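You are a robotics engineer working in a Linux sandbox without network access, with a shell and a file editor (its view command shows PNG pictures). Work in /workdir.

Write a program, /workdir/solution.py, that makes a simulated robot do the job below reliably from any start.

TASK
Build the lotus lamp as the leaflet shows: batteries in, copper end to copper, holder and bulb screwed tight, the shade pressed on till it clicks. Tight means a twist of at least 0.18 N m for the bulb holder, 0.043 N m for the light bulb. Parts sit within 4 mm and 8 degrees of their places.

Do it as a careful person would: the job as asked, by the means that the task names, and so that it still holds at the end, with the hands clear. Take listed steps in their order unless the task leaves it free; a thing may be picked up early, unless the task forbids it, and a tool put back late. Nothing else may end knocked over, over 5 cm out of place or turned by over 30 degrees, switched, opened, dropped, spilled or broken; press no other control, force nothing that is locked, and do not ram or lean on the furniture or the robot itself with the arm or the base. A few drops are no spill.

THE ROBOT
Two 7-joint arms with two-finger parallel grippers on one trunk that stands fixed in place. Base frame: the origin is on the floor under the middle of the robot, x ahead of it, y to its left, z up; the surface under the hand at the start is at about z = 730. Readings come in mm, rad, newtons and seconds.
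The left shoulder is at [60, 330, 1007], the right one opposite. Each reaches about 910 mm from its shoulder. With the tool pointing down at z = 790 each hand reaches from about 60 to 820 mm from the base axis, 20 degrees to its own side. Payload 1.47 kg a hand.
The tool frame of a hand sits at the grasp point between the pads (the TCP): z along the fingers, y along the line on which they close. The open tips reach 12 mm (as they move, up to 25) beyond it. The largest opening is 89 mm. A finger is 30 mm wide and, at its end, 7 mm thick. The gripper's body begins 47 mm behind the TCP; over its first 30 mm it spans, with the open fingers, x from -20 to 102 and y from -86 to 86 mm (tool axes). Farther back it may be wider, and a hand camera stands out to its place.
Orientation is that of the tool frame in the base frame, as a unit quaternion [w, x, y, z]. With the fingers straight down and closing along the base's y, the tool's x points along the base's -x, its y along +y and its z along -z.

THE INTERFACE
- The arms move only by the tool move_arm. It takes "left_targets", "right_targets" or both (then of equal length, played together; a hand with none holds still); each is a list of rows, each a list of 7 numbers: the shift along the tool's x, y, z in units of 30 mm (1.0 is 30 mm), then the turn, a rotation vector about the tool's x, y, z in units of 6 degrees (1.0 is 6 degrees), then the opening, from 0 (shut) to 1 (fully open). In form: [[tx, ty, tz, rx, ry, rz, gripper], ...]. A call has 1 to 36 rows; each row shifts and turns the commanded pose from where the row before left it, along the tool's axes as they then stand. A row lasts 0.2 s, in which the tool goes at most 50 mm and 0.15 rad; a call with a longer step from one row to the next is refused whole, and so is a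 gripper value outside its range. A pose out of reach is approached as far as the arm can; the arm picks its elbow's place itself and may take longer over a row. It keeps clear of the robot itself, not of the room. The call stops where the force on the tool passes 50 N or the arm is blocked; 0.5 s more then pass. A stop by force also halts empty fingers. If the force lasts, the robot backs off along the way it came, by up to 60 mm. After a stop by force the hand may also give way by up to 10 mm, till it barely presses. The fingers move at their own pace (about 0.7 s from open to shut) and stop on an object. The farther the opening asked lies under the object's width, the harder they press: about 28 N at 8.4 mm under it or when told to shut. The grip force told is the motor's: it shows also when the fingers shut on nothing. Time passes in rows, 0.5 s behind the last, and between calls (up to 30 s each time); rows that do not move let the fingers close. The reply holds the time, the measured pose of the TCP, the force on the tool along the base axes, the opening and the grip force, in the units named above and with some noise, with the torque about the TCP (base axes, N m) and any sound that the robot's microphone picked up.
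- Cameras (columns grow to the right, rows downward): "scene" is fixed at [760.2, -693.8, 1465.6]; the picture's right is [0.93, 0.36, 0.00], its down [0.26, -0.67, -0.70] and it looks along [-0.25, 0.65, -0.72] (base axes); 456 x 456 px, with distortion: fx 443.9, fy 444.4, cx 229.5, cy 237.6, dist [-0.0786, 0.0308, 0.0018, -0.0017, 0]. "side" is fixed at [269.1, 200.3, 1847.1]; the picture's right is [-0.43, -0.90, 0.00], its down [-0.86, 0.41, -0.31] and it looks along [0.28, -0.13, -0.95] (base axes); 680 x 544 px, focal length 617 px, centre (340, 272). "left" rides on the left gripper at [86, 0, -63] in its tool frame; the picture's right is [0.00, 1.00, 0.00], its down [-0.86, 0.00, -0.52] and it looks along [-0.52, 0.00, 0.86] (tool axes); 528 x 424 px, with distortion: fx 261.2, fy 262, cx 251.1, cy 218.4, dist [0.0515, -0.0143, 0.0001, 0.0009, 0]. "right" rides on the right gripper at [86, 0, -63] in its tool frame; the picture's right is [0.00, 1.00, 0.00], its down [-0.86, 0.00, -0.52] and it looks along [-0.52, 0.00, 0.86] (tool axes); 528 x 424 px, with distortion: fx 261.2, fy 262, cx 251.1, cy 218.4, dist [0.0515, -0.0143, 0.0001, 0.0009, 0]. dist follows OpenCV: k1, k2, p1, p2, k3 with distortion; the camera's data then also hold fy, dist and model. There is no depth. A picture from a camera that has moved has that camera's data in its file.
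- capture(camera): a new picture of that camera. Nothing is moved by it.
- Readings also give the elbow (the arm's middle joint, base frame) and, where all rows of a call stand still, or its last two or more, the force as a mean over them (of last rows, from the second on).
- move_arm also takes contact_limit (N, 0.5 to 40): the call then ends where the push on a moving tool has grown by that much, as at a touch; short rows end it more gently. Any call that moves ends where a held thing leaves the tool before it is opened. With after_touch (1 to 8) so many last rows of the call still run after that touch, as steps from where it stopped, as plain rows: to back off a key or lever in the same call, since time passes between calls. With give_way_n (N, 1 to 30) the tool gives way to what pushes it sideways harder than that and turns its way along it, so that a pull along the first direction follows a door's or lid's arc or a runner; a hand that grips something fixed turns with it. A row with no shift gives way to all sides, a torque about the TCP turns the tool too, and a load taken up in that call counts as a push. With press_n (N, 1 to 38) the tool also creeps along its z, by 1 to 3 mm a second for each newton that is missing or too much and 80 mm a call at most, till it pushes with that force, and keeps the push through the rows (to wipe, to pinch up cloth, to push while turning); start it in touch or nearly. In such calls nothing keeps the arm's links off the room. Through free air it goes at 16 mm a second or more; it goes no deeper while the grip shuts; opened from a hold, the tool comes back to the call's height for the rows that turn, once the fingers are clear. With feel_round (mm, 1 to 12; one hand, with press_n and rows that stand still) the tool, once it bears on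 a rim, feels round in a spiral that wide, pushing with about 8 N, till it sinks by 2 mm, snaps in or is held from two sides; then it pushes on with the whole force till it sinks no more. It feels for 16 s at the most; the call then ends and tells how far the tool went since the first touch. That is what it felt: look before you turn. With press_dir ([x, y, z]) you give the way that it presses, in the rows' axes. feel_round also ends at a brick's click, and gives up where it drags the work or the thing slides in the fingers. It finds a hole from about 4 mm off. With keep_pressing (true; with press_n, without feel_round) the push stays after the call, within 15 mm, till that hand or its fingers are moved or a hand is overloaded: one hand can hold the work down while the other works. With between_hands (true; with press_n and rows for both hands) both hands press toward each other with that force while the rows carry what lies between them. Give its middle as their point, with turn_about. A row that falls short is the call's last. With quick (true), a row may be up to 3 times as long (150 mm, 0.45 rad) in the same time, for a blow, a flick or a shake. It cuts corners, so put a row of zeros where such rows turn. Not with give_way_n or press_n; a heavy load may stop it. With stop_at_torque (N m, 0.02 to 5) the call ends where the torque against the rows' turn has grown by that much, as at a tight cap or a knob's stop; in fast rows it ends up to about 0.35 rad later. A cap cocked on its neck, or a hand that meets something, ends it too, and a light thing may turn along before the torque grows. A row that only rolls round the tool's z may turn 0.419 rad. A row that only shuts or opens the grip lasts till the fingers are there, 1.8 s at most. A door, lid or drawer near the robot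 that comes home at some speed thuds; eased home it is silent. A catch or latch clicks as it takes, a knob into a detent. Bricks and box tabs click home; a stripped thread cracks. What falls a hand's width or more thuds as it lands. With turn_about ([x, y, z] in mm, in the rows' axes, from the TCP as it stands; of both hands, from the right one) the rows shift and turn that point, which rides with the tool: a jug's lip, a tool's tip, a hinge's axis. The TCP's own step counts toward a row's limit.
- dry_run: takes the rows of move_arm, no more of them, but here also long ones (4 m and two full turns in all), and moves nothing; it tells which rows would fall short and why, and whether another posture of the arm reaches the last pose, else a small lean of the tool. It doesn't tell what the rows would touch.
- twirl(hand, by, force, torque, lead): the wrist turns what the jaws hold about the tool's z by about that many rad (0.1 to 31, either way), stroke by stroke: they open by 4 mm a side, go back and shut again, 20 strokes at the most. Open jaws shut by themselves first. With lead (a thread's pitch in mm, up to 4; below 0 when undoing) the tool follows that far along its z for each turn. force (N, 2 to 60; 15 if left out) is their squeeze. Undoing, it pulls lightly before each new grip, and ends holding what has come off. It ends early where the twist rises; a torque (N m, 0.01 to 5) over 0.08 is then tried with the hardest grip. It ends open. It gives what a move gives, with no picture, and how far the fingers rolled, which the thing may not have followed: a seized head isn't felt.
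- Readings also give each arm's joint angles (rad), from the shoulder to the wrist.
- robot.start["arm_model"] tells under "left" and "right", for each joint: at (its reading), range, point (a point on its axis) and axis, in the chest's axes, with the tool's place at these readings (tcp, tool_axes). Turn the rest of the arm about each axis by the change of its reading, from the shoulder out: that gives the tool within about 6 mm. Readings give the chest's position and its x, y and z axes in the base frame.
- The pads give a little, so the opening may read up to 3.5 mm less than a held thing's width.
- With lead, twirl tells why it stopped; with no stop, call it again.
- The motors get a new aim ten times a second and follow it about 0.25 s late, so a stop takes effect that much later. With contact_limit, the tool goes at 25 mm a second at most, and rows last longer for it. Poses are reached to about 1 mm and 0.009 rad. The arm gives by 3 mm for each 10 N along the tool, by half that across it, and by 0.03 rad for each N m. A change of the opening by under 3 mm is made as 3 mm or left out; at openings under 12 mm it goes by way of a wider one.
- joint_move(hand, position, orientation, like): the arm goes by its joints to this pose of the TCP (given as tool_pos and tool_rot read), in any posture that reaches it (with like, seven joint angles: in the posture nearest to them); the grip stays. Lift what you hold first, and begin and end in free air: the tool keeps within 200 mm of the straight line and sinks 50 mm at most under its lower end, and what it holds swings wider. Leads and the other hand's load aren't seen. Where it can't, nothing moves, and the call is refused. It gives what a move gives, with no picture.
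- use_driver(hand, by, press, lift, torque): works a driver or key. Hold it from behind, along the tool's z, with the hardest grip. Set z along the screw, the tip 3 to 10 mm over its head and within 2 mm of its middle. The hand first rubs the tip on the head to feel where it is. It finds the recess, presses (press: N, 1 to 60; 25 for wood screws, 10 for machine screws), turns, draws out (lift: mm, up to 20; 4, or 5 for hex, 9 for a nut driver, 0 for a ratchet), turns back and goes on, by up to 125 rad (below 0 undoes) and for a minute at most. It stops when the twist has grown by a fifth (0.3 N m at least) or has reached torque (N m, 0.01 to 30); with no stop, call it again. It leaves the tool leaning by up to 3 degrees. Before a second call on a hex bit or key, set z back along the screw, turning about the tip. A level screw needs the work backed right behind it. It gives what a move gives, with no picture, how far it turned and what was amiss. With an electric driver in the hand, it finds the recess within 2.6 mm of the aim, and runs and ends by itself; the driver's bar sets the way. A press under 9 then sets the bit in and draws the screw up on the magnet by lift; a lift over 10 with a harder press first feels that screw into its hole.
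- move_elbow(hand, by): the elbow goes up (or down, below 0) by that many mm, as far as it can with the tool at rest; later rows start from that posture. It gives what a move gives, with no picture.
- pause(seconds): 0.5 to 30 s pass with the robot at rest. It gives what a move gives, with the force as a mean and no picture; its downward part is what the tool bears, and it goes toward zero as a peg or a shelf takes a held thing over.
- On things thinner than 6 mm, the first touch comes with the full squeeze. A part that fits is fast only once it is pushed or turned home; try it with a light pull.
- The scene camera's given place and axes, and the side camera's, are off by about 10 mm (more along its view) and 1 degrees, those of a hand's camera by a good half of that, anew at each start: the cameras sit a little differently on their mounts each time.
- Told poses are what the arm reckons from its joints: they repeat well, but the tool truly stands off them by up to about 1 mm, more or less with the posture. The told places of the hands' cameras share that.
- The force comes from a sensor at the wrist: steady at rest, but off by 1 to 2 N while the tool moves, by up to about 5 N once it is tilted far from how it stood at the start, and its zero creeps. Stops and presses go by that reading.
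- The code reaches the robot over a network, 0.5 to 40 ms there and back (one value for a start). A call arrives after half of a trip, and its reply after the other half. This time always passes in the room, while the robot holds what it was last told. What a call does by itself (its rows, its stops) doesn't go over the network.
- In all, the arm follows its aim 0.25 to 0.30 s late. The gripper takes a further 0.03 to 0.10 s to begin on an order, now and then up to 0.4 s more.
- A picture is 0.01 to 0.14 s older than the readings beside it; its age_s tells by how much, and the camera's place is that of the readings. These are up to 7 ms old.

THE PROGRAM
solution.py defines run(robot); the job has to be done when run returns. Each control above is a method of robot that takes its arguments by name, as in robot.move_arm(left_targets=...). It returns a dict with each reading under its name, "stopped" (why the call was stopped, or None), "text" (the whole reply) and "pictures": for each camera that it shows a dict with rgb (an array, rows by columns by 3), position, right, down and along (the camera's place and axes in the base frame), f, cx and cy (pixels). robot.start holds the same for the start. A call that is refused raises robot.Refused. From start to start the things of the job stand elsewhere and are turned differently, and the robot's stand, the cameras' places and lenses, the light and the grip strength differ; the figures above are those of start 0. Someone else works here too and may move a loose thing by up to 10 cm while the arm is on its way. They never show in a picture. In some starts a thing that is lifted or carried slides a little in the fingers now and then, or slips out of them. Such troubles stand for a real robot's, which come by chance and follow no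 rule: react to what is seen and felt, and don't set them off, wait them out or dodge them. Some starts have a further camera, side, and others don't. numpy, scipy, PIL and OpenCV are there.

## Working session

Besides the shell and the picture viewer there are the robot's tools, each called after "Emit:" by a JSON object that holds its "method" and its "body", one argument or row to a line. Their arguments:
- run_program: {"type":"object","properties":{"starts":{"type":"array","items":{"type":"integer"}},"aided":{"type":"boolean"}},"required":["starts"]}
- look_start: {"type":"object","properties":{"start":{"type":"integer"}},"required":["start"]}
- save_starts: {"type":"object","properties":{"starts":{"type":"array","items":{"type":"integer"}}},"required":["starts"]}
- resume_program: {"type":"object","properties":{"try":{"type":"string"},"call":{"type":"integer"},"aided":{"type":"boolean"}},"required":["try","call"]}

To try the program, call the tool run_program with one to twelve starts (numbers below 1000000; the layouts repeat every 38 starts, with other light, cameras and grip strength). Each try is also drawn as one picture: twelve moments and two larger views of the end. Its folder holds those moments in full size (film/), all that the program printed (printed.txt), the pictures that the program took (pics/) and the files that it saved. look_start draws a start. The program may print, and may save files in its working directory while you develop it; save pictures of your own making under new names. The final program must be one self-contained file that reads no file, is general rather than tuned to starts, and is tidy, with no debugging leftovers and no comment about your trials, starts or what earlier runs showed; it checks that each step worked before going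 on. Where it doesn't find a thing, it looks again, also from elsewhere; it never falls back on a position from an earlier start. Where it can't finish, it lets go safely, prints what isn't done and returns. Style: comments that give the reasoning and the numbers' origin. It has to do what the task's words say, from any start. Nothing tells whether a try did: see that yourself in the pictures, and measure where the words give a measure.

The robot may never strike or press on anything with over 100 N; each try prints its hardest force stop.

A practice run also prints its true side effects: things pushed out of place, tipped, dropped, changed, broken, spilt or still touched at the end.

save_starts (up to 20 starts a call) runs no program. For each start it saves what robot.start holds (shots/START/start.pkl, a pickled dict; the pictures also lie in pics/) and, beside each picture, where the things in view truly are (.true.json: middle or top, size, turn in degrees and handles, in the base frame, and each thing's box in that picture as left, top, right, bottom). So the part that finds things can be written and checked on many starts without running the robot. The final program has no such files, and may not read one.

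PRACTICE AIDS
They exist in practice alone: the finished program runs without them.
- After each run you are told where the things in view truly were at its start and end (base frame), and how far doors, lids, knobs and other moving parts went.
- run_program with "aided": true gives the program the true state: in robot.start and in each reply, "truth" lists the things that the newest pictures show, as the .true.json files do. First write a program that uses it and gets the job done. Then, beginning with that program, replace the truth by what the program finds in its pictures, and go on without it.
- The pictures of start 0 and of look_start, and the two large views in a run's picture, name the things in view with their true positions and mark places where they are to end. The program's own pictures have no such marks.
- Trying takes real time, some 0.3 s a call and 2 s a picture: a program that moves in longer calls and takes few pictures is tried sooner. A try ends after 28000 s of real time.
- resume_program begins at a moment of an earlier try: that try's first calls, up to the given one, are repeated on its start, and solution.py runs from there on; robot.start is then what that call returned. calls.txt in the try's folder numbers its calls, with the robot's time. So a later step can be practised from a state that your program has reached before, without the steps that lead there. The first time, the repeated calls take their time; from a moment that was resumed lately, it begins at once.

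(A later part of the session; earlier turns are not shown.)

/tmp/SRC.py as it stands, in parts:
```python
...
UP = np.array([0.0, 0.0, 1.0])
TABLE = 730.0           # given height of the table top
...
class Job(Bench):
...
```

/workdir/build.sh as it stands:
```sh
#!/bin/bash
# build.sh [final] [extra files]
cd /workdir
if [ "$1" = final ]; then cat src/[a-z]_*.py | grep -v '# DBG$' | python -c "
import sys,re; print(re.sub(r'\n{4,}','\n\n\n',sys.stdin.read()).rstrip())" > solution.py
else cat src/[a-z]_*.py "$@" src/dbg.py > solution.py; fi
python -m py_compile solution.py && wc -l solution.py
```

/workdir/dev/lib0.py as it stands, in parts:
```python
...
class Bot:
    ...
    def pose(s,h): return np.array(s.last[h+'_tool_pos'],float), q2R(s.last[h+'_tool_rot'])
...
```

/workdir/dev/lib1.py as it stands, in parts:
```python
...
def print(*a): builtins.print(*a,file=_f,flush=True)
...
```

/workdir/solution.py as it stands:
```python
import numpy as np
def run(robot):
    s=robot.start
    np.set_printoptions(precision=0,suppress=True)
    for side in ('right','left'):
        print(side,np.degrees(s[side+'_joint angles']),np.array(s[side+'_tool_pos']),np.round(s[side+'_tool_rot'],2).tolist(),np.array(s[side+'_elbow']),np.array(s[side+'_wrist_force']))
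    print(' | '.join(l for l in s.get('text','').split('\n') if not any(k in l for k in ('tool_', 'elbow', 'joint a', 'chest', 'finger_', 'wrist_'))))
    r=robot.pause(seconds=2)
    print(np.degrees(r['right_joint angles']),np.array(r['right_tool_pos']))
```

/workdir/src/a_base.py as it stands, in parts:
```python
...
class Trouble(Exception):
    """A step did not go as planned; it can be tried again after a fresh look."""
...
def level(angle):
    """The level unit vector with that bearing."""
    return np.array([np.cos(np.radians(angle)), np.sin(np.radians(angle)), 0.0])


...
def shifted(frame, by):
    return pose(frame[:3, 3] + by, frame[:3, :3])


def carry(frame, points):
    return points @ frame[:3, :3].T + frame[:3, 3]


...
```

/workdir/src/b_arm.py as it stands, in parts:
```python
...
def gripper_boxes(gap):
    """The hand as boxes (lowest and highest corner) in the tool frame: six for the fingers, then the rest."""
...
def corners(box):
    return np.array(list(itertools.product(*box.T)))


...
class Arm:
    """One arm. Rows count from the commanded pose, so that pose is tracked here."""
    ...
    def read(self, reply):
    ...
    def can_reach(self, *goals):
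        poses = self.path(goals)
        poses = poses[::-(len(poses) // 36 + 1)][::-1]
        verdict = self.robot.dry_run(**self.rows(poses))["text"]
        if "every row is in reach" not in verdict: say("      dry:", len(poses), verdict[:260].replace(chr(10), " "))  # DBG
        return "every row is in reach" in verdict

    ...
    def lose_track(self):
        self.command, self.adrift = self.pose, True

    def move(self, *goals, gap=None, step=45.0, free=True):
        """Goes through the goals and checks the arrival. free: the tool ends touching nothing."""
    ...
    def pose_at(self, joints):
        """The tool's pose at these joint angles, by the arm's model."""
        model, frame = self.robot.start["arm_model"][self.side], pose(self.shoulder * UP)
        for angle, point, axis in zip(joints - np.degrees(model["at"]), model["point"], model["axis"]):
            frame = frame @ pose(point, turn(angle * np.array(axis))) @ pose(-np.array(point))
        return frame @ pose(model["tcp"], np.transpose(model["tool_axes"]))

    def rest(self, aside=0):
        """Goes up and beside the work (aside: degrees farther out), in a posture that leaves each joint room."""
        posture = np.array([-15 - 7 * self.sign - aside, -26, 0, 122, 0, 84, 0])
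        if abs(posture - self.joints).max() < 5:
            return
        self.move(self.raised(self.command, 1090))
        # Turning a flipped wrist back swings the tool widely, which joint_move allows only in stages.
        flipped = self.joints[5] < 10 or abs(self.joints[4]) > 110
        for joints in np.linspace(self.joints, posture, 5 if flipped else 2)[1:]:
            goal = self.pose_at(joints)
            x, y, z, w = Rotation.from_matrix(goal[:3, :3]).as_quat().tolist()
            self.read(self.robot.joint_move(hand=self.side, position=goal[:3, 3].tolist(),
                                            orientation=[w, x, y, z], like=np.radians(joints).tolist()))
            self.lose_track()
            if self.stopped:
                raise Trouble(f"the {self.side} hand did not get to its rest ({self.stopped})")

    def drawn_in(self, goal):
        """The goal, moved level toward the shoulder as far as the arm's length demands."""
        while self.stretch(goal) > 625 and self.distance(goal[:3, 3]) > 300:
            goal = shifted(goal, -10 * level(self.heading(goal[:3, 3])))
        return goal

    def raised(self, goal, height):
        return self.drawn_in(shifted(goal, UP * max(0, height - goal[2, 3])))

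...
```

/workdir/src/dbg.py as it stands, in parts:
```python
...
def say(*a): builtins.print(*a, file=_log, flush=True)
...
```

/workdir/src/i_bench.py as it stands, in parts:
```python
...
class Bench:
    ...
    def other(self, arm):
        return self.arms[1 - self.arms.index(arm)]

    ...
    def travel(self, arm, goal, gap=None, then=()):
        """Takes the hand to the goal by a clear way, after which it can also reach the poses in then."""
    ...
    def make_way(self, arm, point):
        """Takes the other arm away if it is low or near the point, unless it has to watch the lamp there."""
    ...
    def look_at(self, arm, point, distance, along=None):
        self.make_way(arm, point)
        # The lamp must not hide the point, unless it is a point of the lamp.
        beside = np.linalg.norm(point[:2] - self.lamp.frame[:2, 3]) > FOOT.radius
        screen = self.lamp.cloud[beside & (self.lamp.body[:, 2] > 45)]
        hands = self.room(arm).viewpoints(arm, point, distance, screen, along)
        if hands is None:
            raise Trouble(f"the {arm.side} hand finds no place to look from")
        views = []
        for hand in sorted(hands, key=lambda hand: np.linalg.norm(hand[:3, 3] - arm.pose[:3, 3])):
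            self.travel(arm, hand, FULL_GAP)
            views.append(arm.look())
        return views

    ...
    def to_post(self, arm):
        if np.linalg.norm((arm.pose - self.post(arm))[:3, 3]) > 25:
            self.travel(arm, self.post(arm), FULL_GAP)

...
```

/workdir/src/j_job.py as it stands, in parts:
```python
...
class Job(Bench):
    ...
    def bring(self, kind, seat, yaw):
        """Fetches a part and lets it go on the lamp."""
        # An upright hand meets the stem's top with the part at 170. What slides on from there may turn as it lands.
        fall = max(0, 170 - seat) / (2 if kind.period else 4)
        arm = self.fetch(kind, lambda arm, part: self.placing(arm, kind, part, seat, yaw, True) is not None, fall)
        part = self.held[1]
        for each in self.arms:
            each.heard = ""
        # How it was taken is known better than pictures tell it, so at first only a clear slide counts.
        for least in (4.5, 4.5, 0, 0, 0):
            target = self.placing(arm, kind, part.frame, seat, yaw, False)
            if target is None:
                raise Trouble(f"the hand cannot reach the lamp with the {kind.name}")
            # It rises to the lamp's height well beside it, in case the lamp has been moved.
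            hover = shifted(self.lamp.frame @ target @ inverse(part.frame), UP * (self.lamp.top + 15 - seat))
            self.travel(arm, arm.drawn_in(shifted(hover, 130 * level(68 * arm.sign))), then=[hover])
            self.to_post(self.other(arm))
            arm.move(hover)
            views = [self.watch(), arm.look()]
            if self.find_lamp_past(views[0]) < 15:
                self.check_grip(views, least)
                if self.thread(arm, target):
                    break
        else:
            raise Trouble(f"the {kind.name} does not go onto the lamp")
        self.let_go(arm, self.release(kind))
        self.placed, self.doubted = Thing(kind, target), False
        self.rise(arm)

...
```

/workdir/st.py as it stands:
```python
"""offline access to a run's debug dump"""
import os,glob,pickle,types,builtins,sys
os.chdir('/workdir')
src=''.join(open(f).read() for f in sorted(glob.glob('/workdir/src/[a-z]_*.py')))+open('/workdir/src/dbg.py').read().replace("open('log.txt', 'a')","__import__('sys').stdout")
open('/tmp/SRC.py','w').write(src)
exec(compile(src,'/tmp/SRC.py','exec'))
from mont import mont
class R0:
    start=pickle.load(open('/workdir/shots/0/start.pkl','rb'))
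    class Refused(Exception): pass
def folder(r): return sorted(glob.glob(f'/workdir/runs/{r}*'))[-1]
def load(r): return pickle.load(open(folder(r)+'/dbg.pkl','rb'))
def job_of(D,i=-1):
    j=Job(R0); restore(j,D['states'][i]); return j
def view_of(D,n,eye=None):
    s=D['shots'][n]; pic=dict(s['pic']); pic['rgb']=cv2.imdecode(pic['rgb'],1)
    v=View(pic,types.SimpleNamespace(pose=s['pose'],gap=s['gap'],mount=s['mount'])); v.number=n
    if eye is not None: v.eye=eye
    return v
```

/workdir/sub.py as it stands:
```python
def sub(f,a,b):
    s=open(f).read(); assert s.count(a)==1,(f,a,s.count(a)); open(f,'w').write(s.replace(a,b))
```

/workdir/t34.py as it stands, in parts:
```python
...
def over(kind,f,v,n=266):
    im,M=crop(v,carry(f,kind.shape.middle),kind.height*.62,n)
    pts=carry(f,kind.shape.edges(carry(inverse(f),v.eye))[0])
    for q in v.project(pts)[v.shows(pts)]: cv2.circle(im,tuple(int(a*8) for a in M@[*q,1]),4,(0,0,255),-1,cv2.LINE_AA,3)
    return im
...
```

Emit:
{"method": "resume_program", "body": {
  "try": "040_start223",
  "call": 389
}}

```text
start 223: the program ran to its end; ended at 590 s after 1 calls; force stops 0; side effects: lotus sleeve1 is still touched; picture: runs/041_start223/film.png
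truly, at the start (base frame, mm): lamp foot middle [556.0, 61.0, 844.0], turned 138.0 degrees; battery middle [490.0, -119.0, 743.0], turned -90.0 degrees; battery middle [490.0, -184.0, 743.0], turned -90.0 degrees; foot cover middle [628.0, -413.0, 756.0], turned 167.0 degrees; stem sleeve middle [496.0, -309.0, 744.0], turned 6.0 degrees; leaf pair middle [770.0, -174.0, 741.0], turned -53.0 degrees; stem sleeve middle [427.0, -307.0, 738.0], turned 127.0 degrees; leaf pair middle [638.0, -297.0, 743.0], turned -2.0 degrees; stem sleeve middle [574.0, -188.0, 744.0], turned -79.0 degrees; calyx middle [545.0, 302.0, 743.0], turned -90.0 degrees; large petal tier middle [670.0, 494.0, 752.0], turned 53.0 degrees; spacer middle [617.0, 295.0, 740.0], turned -30.0 degrees; medium petal tier middle [775.0, 186.0, 753.0], turned 151.0 degrees; spacer middle [604.0, 177.0, 740.0], turned 162.0 degrees; small petal tier middle [501.0, 402.0, 758.0], turned 82.0 degrees; stamen crown middle [462.0, 261.0, 741.0], turned 2.0 degrees
truly, at the end (base frame, mm): lamp foot middle [486.0, 107.0, 844.0], turned 148.0 degrees; battery middle [465.0, 120.0, 751.0], turned 148.0 degrees; battery middle [506.0, 93.0, 751.0], turned -32.0 degrees; foot cover middle [486.0, 107.0, 764.0], turned 26.0 degrees; stem sleeve middle [486.0, 108.0, 820.0], turned -156.0 degrees; leaf pair middle [485.0, 107.0, 807.0], turned 28.0 degrees; stem sleeve middle [499.0, 73.0, 982.0], turned -146.0 degrees; leaf pair middle [486.0, 107.0, 835.0], turned 115.0 degrees; stem sleeve middle [486.0, 107.0, 792.0], turned -21.0 degrees; calyx middle [545.0, 302.0, 743.0], turned -90.0 degrees; large petal tier middle [670.0, 494.0, 752.0], turned 53.0 degrees; spacer middle [617.0, 295.0, 740.0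], turned -30.0 degrees; medium petal tier middle [775.0, 186.0, 753.0], turned 151.0 degrees; spacer middle [604.0, 177.0, 740.0], turned 162.0 degrees; small petal tier middle [501.0, 402.0, 758.0], turned 82.0 degrees; stamen crown middle [462.0, 261.0, 741.0], turned 2.0 degrees
right [175. -55. -93.  75. -56.  96. -16.] [ 499.   72. 1006.] [-0.0, 0.72, 0.69, 0.0] [ 305. -298. 1172.] [ 1.  0. -0.]
left [-23.  -9.  12. 112.  22.  81.  75.] [ 487.  322. 1060.] [0.12, 0.7, 0.7, -0.12] [  69.  322. 1304.] [-0.  0. -0.]
clock: 587.0 | right hand out of reach, approached as far as the arm can: row 3 (row 3: joint 1 at its end (1 is at the shoulder); short by 37.0 mm and 0.0 rad) | right joints allow a turn about the tool's z of: [3.316, -2.793]
[175. -55. -93.  75. -55.  96. -16.] [ 500.   72. 1006.]
```

Emit:
{"method": "resume_program", "body": {
  "try": "040_start221",
  "call": 639
}}

```text
start 221: the program ran to its end; ended at 1120 s after 1 calls; force stops 0; side effects: lotus bulb is still touched; picture: runs/042_start221/film.png
truly, at the start (base frame, mm): lamp foot middle [549.0, -14.0, 844.0], turned 101.0 degrees; battery middle [441.0, -162.0, 743.0], turned -97.0 degrees; battery middle [434.0, -227.0, 743.0], turned -97.0 degrees; foot cover middle [542.0, -395.0, 756.0], turned 169.0 degrees; stem sleeve middle [435.0, -281.0, 744.0], turned -171.0 degrees; leaf pair middle [666.0, -188.0, 743.0], turned -91.0 degrees; stem sleeve middle [528.0, -306.0, 744.0], turned -45.0 degrees; leaf pair middle [594.0, -232.0, 743.0], turned -97.0 degrees; stem sleeve middle [328.0, -373.0, 738.0], turned -61.0 degrees; calyx middle [442.0, 241.0, 743.0], turned -95.0 degrees; large petal tier middle [655.0, 383.0, 752.0], turned -173.0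 degrees; spacer middle [531.0, 335.0, 740.0], turned -92.0 degrees; medium petal tier middle [604.0, 144.0, 757.0], turned 77.0 degrees; spacer middle [354.0, 293.0, 740.0], turned 92.0 degrees; small petal tier middle [371.0, 440.0, 758.0], turned 101.0 degrees; stamen crown middle [363.0, 111.0, 739.0], turned -7.0 degrees
truly, at the end (base frame, mm): lamp foot middle [475.0, 2.0, 844.0], turned 143.0 degrees; battery middle [456.0, 18.0, 751.0], turned 143.0 degrees; battery middle [494.0, -13.0, 751.0], turned -37.0 degrees; foot cover middle [475.0, 2.0, 764.0], turned -38.0 degrees; stem sleeve middle [475.0, 2.0, 792.0], turned -115.0 degrees; leaf pair middle [475.0, 2.0, 835.0], turned 113.0 degrees; stem sleeve middle [475.0, 2.0, 820.0], turned 86.0 degrees; leaf pair middle [475.0, 2.0, 807.0], turned 26.0 degrees; stem sleeve middle [476.0, 2.0, 848.0], turned 22.0 degrees; calyx middle [472.0, 2.0, 863.0], turned 176.0 degrees; large petal tier middle [476.0, 2.0, 885.0], turned 83.0 degrees; spacer middle [476.0, 2.0, 915.0], turned 174.0 degrees; medium petal tier middle [476.0, 2.0, 915.0], turned -6.0 degrees; spacer middle [476.0, 2.0, 890.0], turned 14.0 degrees; small petal tier middle [475.0, 2.0, 942.0], turned -36.0 degrees; stamen crown middle [475.0, 2.0, 941.0], turned -5.0 degrees
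right [  14.   -8.   18.  160.  175.   78. -175.] [ 474.  -50. 1029.] [-0.25, 0.58, 0.19, 0.75] [  65. -312. 1304.] [ 2.  3. -2.]
left [ 72. -25. -56. 118.  -1.  71. 107.] [ 478.  220. 1058.] [0.12, 0.7, 0.7, -0.12] [  71.  436. 1285.] [-1.  1.  0.]
clock: 1117.9 | right hand out of reach, approached as far as the arm can: row 3 (row 3: joint 5, 7 at its end (1 is at the shoulder); short by 45.0 mm and 0.0 rad) | right joints allow a turn about the tool's z of: [6.109, 0.0]
[  14.   -8.   18.  160.  175.   78. -175.] [ 474.  -50. 1029.]
```

```bash
cd /workdir && grep -h "NO ROUTE" runs/0[34]*/log.txt | cut -c1-130 | tail -30; grep -h "dry:" runs/03[68]*/log.txt runs/040*/log.txt | sed 's/.*(row [0-9]*: //; s/[;(].*//' | sort | uniq -c | sort -rn | head -12
```

```text
    NO ROUTE right [ 354.12  105.56 1051.17] [ -7.79 -26.3   -0.17 122.38  -0.11  83.71   0.  ]
    NO ROUTE left [ 435.89 -126.2   818.19] [ 169.82  -42.8  -127.88  110.81   -9.11   30.83   -5.67]
    NO ROUTE left [ 443.42 -188.02  819.15] [ 175.38  -56.61 -122.5    95.11  -26.99   40.11    6.07]
    NO ROUTE left [ 435.06 -126.03  819.48] [ 157.51  -60.79 -110.81  108.17  -43.72   40.28   16.62]
    NO ROUTE left [468.65 -58.66 826.57] [ 165.13  -50.31 -124.79   93.51  -17.02   63.31   -0.29]
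    NO ROUTE left [556.88 683.81 824.49] [-157.79  -96.09   76.49   74.2    74.2    96.89  -21.6 ]
    NO ROUTE right [ 666.3  -157.3   807.83] [ -21.72   37.99   16.5   113.27 -101.18  -24.81   89.09]
    NO ROUTE right [554.38 -14.47 801.75] [ 50.08  41.02 -54.49 128.51 -77.69 -63.31  82.62]
    NO ROUTE left [ 442.41 -188.21  817.76] [ 175.38  -56.89 -122.38   95.28  -26.99   39.71    5.67]
    NO ROUTE left [469.24 -72.82 827.34] [ 168.22  -52.02 -125.31   89.9   -17.7    64.97    0.4 ]
    NO ROUTE left [ 496.94  133.48 1054.39] [  85.71 -114.42  -97.92  151.38   65.37   12.09 -174.01]
    NO ROUTE right [ 362.73   75.34 1051.17] [-15.58  -1.38  38.79 109.38  31.68  68.7  -28.71]
    NO ROUTE right [ 362.73   75.34 1051.17] [ -8.02 -25.78   0.   121.81   0.    84.11   0.11]
    NO ROUTE right [ 458.04  123.03 1094.56] [-15.7   24.29  50.42  80.21   8.42  72.59  -8.88]
    NO ROUTE right [ 458.04  123.03 1094.56] [ -8.02 -26.01   0.11 122.1    0.11  83.82   0.11]
    NO ROUTE left [ 306.26 -202.96  793.48] [124.9   41.31 -56.32 116.48  10.77  29.79   4.98]
    NO ROUTE left [ 306.26 -202.96  793.48] [-21.72 -25.9   -0.17 121.93  -0.17  84.11   0.17]
    NO ROUTE left [ 306.26 -202.96  793.48] [-21.72 -25.9   -0.17 121.93  -0.17  84.11   0.17]
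    NO ROUTE left [620.4  195.52 815.36] [ -55.81   39.88   53.8   116.02 -161.92  -15.18  141.92]
    NO ROUTE right [ 632.26 -485.08  826.02] [ -65.49   62.28   70.3    80.39  142.72  -56.21 -166.62]
    NO ROUTE right [ 429.05   92.94 1054.4 ] [  82.28    4.13  -36.1   151.6   174.29   80.62 -175.1 ]
    NO ROUTE left [ 435.92 -126.26  819.94] [ 165.3   -47.21 -122.61  110.12  -19.19   32.72    1.09]
    NO ROUTE left [498.09  27.4  930.94] [143.53 -46.52 -84.68 101.99 -46.29  85.43   4.01]
    NO ROUTE left [ 299.06 -194.48  800.24] [132.98  43.77 -62.91 121.52  21.31  28.88  -2.29]
    NO ROUTE left [ 299.06 -194.48  800.24] [-21.77 -26.13  -0.11 121.98  -0.17  84.     0.29]
    NO ROUTE left [ 299.06 -194.48  800.24] [-21.77 -26.13  -0.11 121.98  -0.17  84.     0.29]
    NO ROUTE left [ 452.35  -69.45 1007.87] [ 77.92  29.22   1.72 115.39 -85.03  58.5  150.29]
    NO ROUTE right [ 473.15   44.87 1054.39] [-29.11 100.21  80.62 147.71 -28.02 -73.22 -89.38]
    NO ROUTE left [336.92 406.78 799.08] [-110.12  -33.52  121.18   82.91 -152.41  -79.3    87.2 ]
    NO ROUTE right [ 646.43 -212.81  800.52] [ -44.4    66.12   70.82   81.88  137.62  -53.8  -163.52]
     38 the arm would meet the other arm
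     23 joint 1 at its end 
     10 joint 6 at its end 
      9 joint 6, 7 at its end 
      6 the arm would meet the robot's body
      4 joint 5, 7 at its end 
      4 joint 2, 7 at its end 
      3 joint 7 at its end 
      1 the arm is stretched
      1 joint 5, 6, 7 at its end 
```

```bash
cd /workdir && ls -la runs/*/dbg.pkl | awk '{print $5,$9}'; cat > t56.py <<'E'
from st import *
for a in Job(R0).arms: print(a.side,a.pose_at(np.array([-15-7*a.sign,-26,0,122,0,84,0]))[:3,3])
for f in sorted(glob.glob('runs/*/dbg.pkl'))[-4:]:
    D=pickle.load(open(f,'rb')); print(f)
    for s in D.get('states',[]): print('  ',s['label'][:25].ljust(25),s['worker'],*[np.round(a['joints']).astype(int) for a in s['arms']])
E
python t56.py | head -50
```

```text
34467098 runs/027_start0/dbg.pkl
6255141 runs/028_start0/dbg.pkl
22351017 runs/029_start0/dbg.pkl
25091063 runs/030_start0/dbg.pkl
2091416 runs/032_start0/dbg.pkl
32976767 runs/034_start101/dbg.pkl
7388845 runs/037_start131/dbg.pkl
28802828 runs/039_start210/dbg.pkl
left [ 378.47  458.76 1087.78]
right [ 400.01 -377.71 1087.84]
runs/032_start0/dbg.pkl
runs/034_start101/dbg.pkl
   the first battery         None [  4  -6  28 118   3  67 -31] [ -8 -26   0 122   0  84   0]
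   TROUBLE the battery has m None [-22 -26   0 122   0  84   0] [ 32   6   3 144 -73  17 104]
   the first battery         None [ -6  -6  37 118   4  68  -3] [ -8 -26   0 122   0  84   0]
   TROUBLE the battery has m None [-21 -26  -1 122   0  84   0] [ 33   6   2 145 -73  16 104]
   the first battery         None [-21 -26  -1 122   0  84   0] [ -8 -26   0 122   0  84   0]
   TROUBLE the battery has m None [-22 -26   0 122   0  84   0] [ 34   6   3 145 -90  20 122]
   the first battery         None [-21 -26   0 122   0  84   0] [ -8 -26   0 122   0  84   0]
   TROUBLE the hand cannot r None [-22 -26   0 122   0  84   0] [ 14  41  21  59  19 103 -96]
   the first battery         None [-22 -26   0 122   0  84   0] [ -8 -26   0 122   0  84   0]
   TROUBLE there is no way t None [-21 -26   0 122   0  84   0] [ 39   5   8 142 -55  35  56]
runs/037_start131/dbg.pkl
   the leaf pair at 98 mm    None [-22 -26   0 122   0  84   0] [ -8 -26   0 122   0  84   0]
   the stem sleeve at 110 mm left [ -1 -23  20 143  57  48  90] [ -9 -18  25 122  29  72  96]
runs/039_start210/dbg.pkl
   the spacer at 181 mm      None [-22 -26   0 122   0  84   0] [ -8 -26   0 122   0  84   0]
   TROUBLE the spacer is not right [-19 -11  23 115  25  76  87] [-13 -14 -12 160  47  45   2]
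   the spacer at 181 mm      None [-22 -26   0 122   0  84   0] [ -8 -26   0 122   0  84   0]
   the small petal tier at 1 left [  -9   27   20  112   77   90 -137] [-12 -11  14 115  23  76  87]
   the stamen crown at 206 m left [  4  16  40  96 -11  71 -42] [-12 -11  14 115  23  76  87]
   the bulb holder at 216 mm left [ -6  19  52  95 -16  74 -39] [-12 -11  14 115  23  76  87]
   tightening the bulb holde right [-33 -13  34 115  28  77  85] [ 25  11  14  98  -3  72 -54]
   the light bulb at 236 mm  right [-33 -13  34 115  28  77  85] [ 19  11  20  96  -3  74 -28]
   tightening the light bulb right [-33 -13  34 115  28  77  85] [ -20   13   30  128   91   81 -140]
   the shade at 236 mm       right [-33 -13  34 115  28  77  85] [14 11 26 92 -5 78  5]
   pressing the shade home   right [-33 -13  34 115  28  77  85] [  19    8  -10  128   95   87 -136]
```

```bash
cd /workdir && python - <<'E'
from sub import sub
s=open('src/b_arm.py').read()
a=s.index('        if abs(posture - self.joints).max() < 5:\n            return\n        self.move(self.raised')
b=s.index('    def drawn_in(self, goal):')
s=s[:a]+'''        for stage in range(20):
            if abs(posture - self.joints).max() < 5:
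                return
            if stage == 0:
                self.adrift = True      # with a joint at its end, this move may fall short
                self.move(self.raised(self.command, 1090))
            self.swing_toward(posture)
        raise Trouble(f"the {self.side} hand does not get to its rest")

    def swing_toward(self, posture):
        """One move by the joints. Where the direct way would dip to the lamp's 300 mm, some joints go first."""
        way, hand = posture - self.joints, np.vstack([corners(box) for box in gripper_boxes(self.gap)])

        def merit(step):
            lowest = min(carry(self.pose_at(self.joints + step * k / 6), hand)[:, 2].min() for k in range(1, 7))
            return min(lowest - TABLE - 310, 0) + abs(step).sum() / 20

        def parts():
            steps = [np.clip(way, -45, 45) * some for some in itertools.product((0, 1), repeat=7)]
            yield from sorted((step for step in steps if abs(step).max() > 4), key=merit, reverse=True)[:30]

        for step in itertools.chain([way] if merit(way) >= abs(way).sum() / 20 - 5 else [], parts()):
            goal = self.pose_at(self.joints + step)
            x, y, z, w = Rotation.from_matrix(goal[:3, :3]).as_quat().tolist()
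            if step is not way: say("      stage", self.side, self.joints.round(), step.round(), goal[:3, 3].round())  # DBG
            try:
                self.read(self.robot.joint_move(hand=self.side, position=goal[:3, 3].tolist(), orientation=[w, x, y, z],
                                                like=np.radians(self.joints + step).tolist()))
            except self.robot.Refused:
                say("      joint_move refused", __import__("sys").exc_info()[1])  # DBG
                continue
            self.lose_track()
            if not self.stopped:
                return
            break
        raise Trouble(f"the {self.side} hand does not get to its rest ({self.stopped or 'no way'})")

    @property
    def wound_up(self):
        """Over many moves the joints drift toward their ends, or the wrist flips over."""
        return (abs(self.joints[[0, 2, 4]]) > [85, 85, 110]).any() or self.joints[5] < 10

'''+s[b:]
open('src/b_arm.py','w').write(s)
sub('src/i_bench.py','''        self.make_way(arm, point)
        # The lamp must not''','''        self.make_way(arm, point)
        if arm.wound_up:
            say("    wound up", arm.side, arm.joints.round())  # DBG
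            arm.rest()
        # The lamp must not''')
sub('src/j_job.py','''            self.travel(arm, arm.drawn_in(shifted(hover, 130 * level(68 * arm.sign))), then=[hover])
            self.to_post(self.other(arm))
            arm.move(hover)
''','''            onward = [hover, shifted(hover, -UP * 35)]
            self.travel(arm, arm.drawn_in(shifted(hover, 130 * level(68 * arm.sign))), then=onward)
            self.to_post(self.other(arm))
            if arm.can_reach(*onward):
                arm.move(hover)
            else:
                self.travel(arm, hover, then=onward[1:])
''')
E
cat > t57.py <<'E'
from st import *
import st
st.say=lambda *a:None
P=[('right',[-21.72,37.99,16.5,113.27,-101.18,-24.81,89.09]),('right',[50.08,41.02,-54.49,128.51,-77.69,-63.31,82.62]),('right',[-65.49,62.28,70.3,80.39,142.72,-56.21,-166.62]),('right',[82.28,4.13,-36.1,151.6,174.29,80.62,-175.1]),('right',[-29.11,100.21,80.62,147.71,-28.02,-73.22,-89.38]),('right',[-44.4,66.12,70.82,81.88,137.62,-53.8,-163.52]),('left',[-55.81,39.88,53.8,116.02,-161.92,-15.18,141.92]),('left',[-110.12,-33.52,121.18,82.91,-152.41,-79.3,87.2]),('left',[85.71,-114.42,-97.92,151.38,65.37,12.09,-174.01]),('right',[175,-55,-93,75,-56,96,-16]),('right',[14,-8,18,160,175,78,-175]),('left',[165,-47,-122,110,-19,33,1]),('left',[-19,-11,23,115,25,76,87]),('right',[-20,13,30,128,91,81,-140])]
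H=np.vstack([corners(b) for b in gripper_boxes(30)])
for side,j in P:
    a=Arm(R0,side); a.joints=np.array(j,float); a.gap=30; a.move=lambda *x:None
    low=lambda q:carry(a.pose_at(q),H)[:,2].min()
    post=np.array([-15-7*a.sign,-26,0,122,0,84,0]); old=min(low(q) for q in np.linspace(a.joints,post,30)); z0=low(a.joints); tr=[]
    def jm(hand,position,orientation,like):
        q=np.degrees(like); tr.append((round(min(low(x) for x in np.linspace(a.joints,q,12))),tuple(np.round(position[:2]).astype(int).tolist()))); return q
    a.robot=types.SimpleNamespace(joint_move=jm,Refused=KeyError,start=R0.start); a.read=lambda q:setattr(a,'joints',q)
    t=time.time(); a.rest(); print(side,'start',round(z0),'direct',round(old),'%.1fs'%(time.time()-t),tr)
E
python t57.py
```

```text
right start 766 direct 766 0.1s [(766, (611, -93)), (1063, (400, -378))]
right start 790 direct 790 0.1s [(790, (488, -648)), (1063, (400, -378))]
right start 817 direct 813 0.1s [(817, (606, 60)), (1063, (400, -378))]
right start 866 direct 866 0.2s [(866, (254, 49)), (1063, (400, -378))]
right start 872 direct 692 0.4s [(872, (178, 205)), (894, (290, 271)), (1137, (528, -41)), (1063, (400, -378))]
right start 785 direct 783 0.1s [(785, (525, 173)), (1063, (400, -378))]
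left start 791 direct 791 0.1s [(791, (612, 35)), (1062, (378, 459))]
left start 969 direct 968 0.1s [(969, (315, -98)), (1063, (378, 459))]
left start 800 direct 800 0.1s [(800, (370, 273)), (1063, (378, 459))]
right start 982 direct 982 0.0s [(982, (400, -378))]
right start 884 direct 884 0.2s [(884, (466, -203)), (1063, (400, -378))]
left start 790 direct 790 0.2s [(790, (535, -37)), (1063, (378, 459))]
left start 1028 direct 1028 0.1s [(1028, (399, 467)), (1063, (378, 459))]
right start 956 direct 956 0.1s [(956, (325, 79)), (1062, (400, -378))]
```

```bash
cd /workdir && python - <<'E'
from sub import sub
sub('src/b_arm.py','''        def merit(step):
            lowest = min(carry(self.pose_at(self.joints + step * k / 6), hand)[:, 2].min() for k in range(1, 7))
            return min(lowest - TABLE - 310, 0) + abs(step).sum() / 20

        def parts():
            steps = [np.clip(way, -45, 45) * some for some in itertools.product((0, 1), repeat=7)]
            yield from sorted((step for step in steps if abs(step).max() > 4), key=merit, reverse=True)[:30]

        for step in itertools.chain([way] if merit(way) >= abs(way).sum() / 20 - 5 else [], parts()):
''','''        def dip(step):
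            lowest = min(carry(self.pose_at(self.joints + step * k / 6), hand)[:, 2].min() for k in range(1, 7))
            return max(0, TABLE + 305 - lowest)

        def steps():
            if not dip(way):
                yield way
            parts = [np.clip(way, -45, 45) * some for some in itertools.product((0, 1), repeat=7)]
            yield from sorted((part for part in parts if abs(part).max() > 4),
                              key=lambda part: dip(part) - abs(part).sum() / 20)[:30]

        for step in steps():
''')
E
python t57.py | cut -c1-140 | head -6
cat > /tmp/probe.py <<'E'
def run(robot):
    job = Job(robot); arm = job.arms[1]
    say(arm.joints, arm.pose[:3, 3])
    arm.rest()
    say(arm.joints, arm.pose[:3, 3])
E
./build.sh /tmp/probe.py; sed -n 804,813p runs/040_start220/calls.txt
```

```text
right start 766 direct 766 0.1s [(766, (611, -93)), (1063, (400, -378))]
right start 790 direct 790 0.1s [(790, (488, -648)), (1063, (400, -378))]
right start 817 direct 813 0.1s [(817, (606, 60)), (1063, (400, -378))]
right start 866 direct 866 0.1s [(866, (254, 49)), (1063, (400, -378))]
right start 872 direct 692 0.4s [(872, (178, 205)), (894, (290, 271)), (1137, (528, -41)), (1063, (400, -378))]
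right start 785 direct 783 0.1s [(785, (525, 173)), (1063, (400, -378))]
2114 solution.py
804 1288.8 s capture
805 1288.8 s capture
806 1288.9 s capture
807 1289.5 s dry_run
808 1289.6 s dry_run
809 1289.7 s dry_run
810 1289.7 s dry_run
811 1291.0 s move_arm
812 1292.7 s joint_move
813 1293.7 s move_arm
```

Emit:
{"method": "resume_program", "body": {
  "try": "040_start220",
  "call": 806
}}

```text
start 220: the program ran to its end; ended at 1299 s after 4 calls; force stops 0; side effects: none; picture: runs/043_start220/film.png
truly, at the start (base frame, mm): lamp foot middle [512.0, 49.0, 844.0], turned 132.0 degrees; battery middle [340.0, -119.0, 743.0], turned -90.0 degrees; battery middle [340.0, -184.0, 743.0], turned -90.0 degrees; foot cover middle [589.0, -414.0, 754.0], turned 127.0 degrees; stem sleeve middle [319.0, -337.0, 744.0], turned 62.0 degrees; leaf pair middle [619.0, -181.0, 741.0], turned 111.0 degrees; stem sleeve middle [280.0, -148.0, 738.0], turned 108.0 degrees; leaf pair middle [500.0, -170.0, 743.0], turned -90.0 degrees; stem sleeve middle [372.0, -313.0, 744.0], turned 164.0 degrees; calyx middle [321.0, 323.0, 743.0], turned 84.0 degrees; large petal tier middle [540.0, 488.0, 752.0], turned -71.0 degrees; spacer middle [406.0, 372.0, 740.0], turned -25.0 degrees; medium petal tier middle [594.0, 252.0, 757.0], turned 22.0 degrees; spacer middle [310.0, 194.0, 740.0], turned -3.0 degrees; small petal tier middle [366.0, 479.0, 758.0], turned -95.0 degrees; stamen crown middle [363.0, 169.0, 741.0], turned 22.0 degrees
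truly, at the end (base frame, mm): lamp foot middle [473.0, 46.0, 844.0], turned 145.0 degrees; battery middle [452.0, 61.0, 751.0], turned 145.0 degrees; battery middle [494.0, 31.0, 751.0], turned -35.0 degrees; foot cover middle [473.0, 45.0, 764.0], turned -149.0 degrees; stem sleeve middle [473.0, 45.0, 848.0], turned -159.0 degrees; leaf pair middle [473.0, 45.0, 835.0], turned -65.0 degrees; stem sleeve middle [473.0, 45.0, 792.0], turned -157.0 degrees; leaf pair middle [474.0, 45.0, 807.0], turned -155.0 degrees; stem sleeve middle [473.0, 45.0, 820.0], turned -68.0 degrees; calyx middle [472.0, 48.0, 863.0], turned 110.0 degrees; large petal tier middle [473.0, 45.0, 885.0], turned -154.0 degrees; spacer middle [473.0, 45.0, 915.0], turned -110.0 degrees; medium petal tier middle [473.0, 45.0, 915.0], turned -65.0 degrees; spacer middle [473.0, 45.0, 890.0], turned -78.0 degrees; small petal tier middle [473.0, 45.0, 942.0], turned 147.0 degrees; stamen crown middle [473.0, 45.0, 941.0], turned -72.0 degrees
```

```bash
cd /workdir && cat $(ls -d runs/0*_start220 | tail -1)/log.txt | cut -c1-200
```

```text
[-29.11 100.21  80.62 147.71 -28.02 -73.22 -89.38] [ 456.7   28.2 1015.7]
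      stage right [-28.  93.  94. 149. -12. -75. -91.] [ 20. -45.  -0. -27.  12.  45.  45.] [ 296.  275. 1204.]
      stage right [ -8.  47.  93. 122.  -2. -30. -43.] [  0. -45. -45.   0.   2.   0.  43.] [ 550.   78. 1239.]
[ -8.42 -25.78   0.4  121.93   0.11  84.     0.11] [ 400.5 -377.4 1087.5]
end 1298 s, call 4, real 3203
```

```bash
cd /workdir && grep -B4 -A3 refused runs/040_start196/log.txt | cut -c1-200; echo; grep -B6 -A1 "TROUBLE" runs/040_start225/log.txt | cut -c1-170; grep -A25 "TROUBLE" runs/040_start225/log.txt | grep "calyx \[\|inspect\|grasp\|gap" | cut -c1-170;  echo; grep -B7 "TROUBLE the fingers" runs/038_start195/log.txt | cut -c1-170;  grep -A25 "TROUBLE the fingers" runs/038_start195/log.txt | grep "leaf pair \[\|inspect\|grasp\|gap" | cut -c1-170; echo; grep -h "FELT" runs/040*/log.txt | wc -l; grep -h "press " runs/040*/log.txt | grep heard | cut -c1-110
```

```text
    cost 21.9
    grasp right [447.39 -13.07 769.95] [-0.38  0.1  -0.92] 98 in part [ 1.73 -1.45 36.91] [-0.38  0.32 -0.87]
    last look 0.77 [-0.33  0.27 -0.11]
    gap 31.7 28.4 [-1.   1.2  1. ]
      refused [array([ 447.,  -13., 1010.]), array([ 534.,   -9., 1016.])]
      refused [array([ 447.,  -13., 1010.]), array([ 534.,   -9., 1016.]), array([ 534.,   -9., 1016.])]
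    lamp 0.68 [485.17 114.32 729.99] 59.3 [-0.3   0.05]
    in hand 0.78 [-0.26  0.14  0.5 ] [ 0.31 -3.44  0.53] 31.7
    going to 216.0 False 221.0 [-1.4 -0.7  6.7]

    skew [-1.6   1.9  -2.27]
    inspect 0.81 [601.25 297.68 742.53] [-0.01  0.    1.  ] [-1.18 -0.18 -1.  ]
    cost 27.2
    grasp left [601.07 297.78 767.3 ] [ 0.01 -0.   -1.  ] -4 in part [ 0.    0.   31.77] [ 0.  0. -1.]
    last look 0.87 [-0.4   0.11  0.23]
    gap 0.0 22.6 [0.  0.4 0.6]
!! TROUBLE the fingers did not close on the calyx ['put_on:1763', 'bring:1770', 'fetch:1425', 'grip:1461']
== the calyx at 126 mm at 525 s, call 346, real 664
!! TROUBLE the fingers did not close on the calyx ['put_on:1763', 'bring:1770', 'fetch:1425', 'grip:1461']
   calyx [557.94 365.05 741.65] [-0.08  0.03  1.  ] (0.4, 0.81)
    inspect 0.86 [557.01 364.73 742.68] [-0.01 -0.    1.  ] [-0.93 -0.33  1.03]
    grasp left [556.67 364.6  767.45] [ 0.01  0.   -1.  ] -1 in part [-0.    0.   31.77] [-0. -0. -1.]
    gap 26.0 28.0 [-0.2  0.7  0.6]

== the leaf pair at 98 mm at 508 s, call 316, real 658
    inspect 0.94 [ 800.56 -158.18  740.96] [ 0.02 -0.02  1.  ] [-0.21  0.45  1.04]
    other arm 39.93733696669273 None
    cost 39.9
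    grasp right [ 792.46 -167.07  763.76] [ 0.61  0.62 -0.5 ] 31 in part [-11.8   -1.45  28.87] [ 0.86  0.11 -0.5 ]
    last look 0.91 [-0.19 -0.05 -0.02]
    gap 0.0 22.7 [ 0.9 -0.7 -0.3]
!! TROUBLE the fingers did not close on the leaf pair ['put_on:1749', 'bring:1756', 'fetch:1411', 'grip:1447']
!! TROUBLE the fingers did not close on the leaf pair ['put_on:1749', 'bring:1756', 'fetch:1411', 'grip:1447']
   leaf pair [ 798.83 -156.32  739.99] [ 0.04 -0.04  1.  ] (0.71, 0.92)
    inspect 0.94 [ 798.56 -156.18  741.06] [ 0.01 -0.02  1.  ] [-0.27  0.13  1.07]
    grasp right [ 796.05 -159.63  767.06] [ 0.45  0.47 -0.76] -149 in part [-4.01 -0.49 32.04] [ 0.64  0.08 -0.77]
    gap 21.9 28.2 [ 0.9 -0.5 -0.1]

57
    press 1049.9 [-3.  -1.3 17.8] heard: snap
    press 1049.5 [-3.1 -2.7 30.8] heard: snap
    press 1046.8 [ 0.7 -3.4 20.3] heard: snap
    press 1050.2 [-1.2 -3.3 23.2] heard: snap
    press 1049.5 [-3.9 -4.6 30.1] heard: snap
    press 1050.2 [-3.2 -1.  16.8] heard: snap
    press 1049.8 [-5.  -4.1 30.7] heard: snap
    press 1049.7 [-0.7 -2.4 16.9] heard: snap
    press 1047.4 [-3.2 -1.6 22.4] heard: snap
    press 1047.3 [-1.8  0.4 22. ] heard: snap
    press 1049.2 [-2.7 -2.8 23.1] heard: snap
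    press 1049.2 [-4.2 -1.4 19.6] heard: snap
```

```bash
cd /workdir && ./build.sh final && python unused.py && awk 'length > 120 {print FNR": "length}' solution.py; wc solution.py; ls runs | tail -5; cat build.sh
```

```text
1970 solution.py
unused globals {'run'}
unused attrs set()
  1970  13081 103576 solution.py
040_start226
040_start227
041_start223
042_start221
043_start220
#!/bin/bash
# build.sh [final] [extra files]
cd /workdir
if [ "$1" = final ]; then cat src/[a-z]_*.py | grep -v '# DBG$' | python -c "
import sys,re; print(re.sub(r'\n{4,}','\n\n\n',sys.stdin.read()).rstrip())" > solution.py
else cat src/[a-z]_*.py "$@" src/dbg.py > solution.py; fi
python -m py_compile solution.py && wc -l solution.py
```

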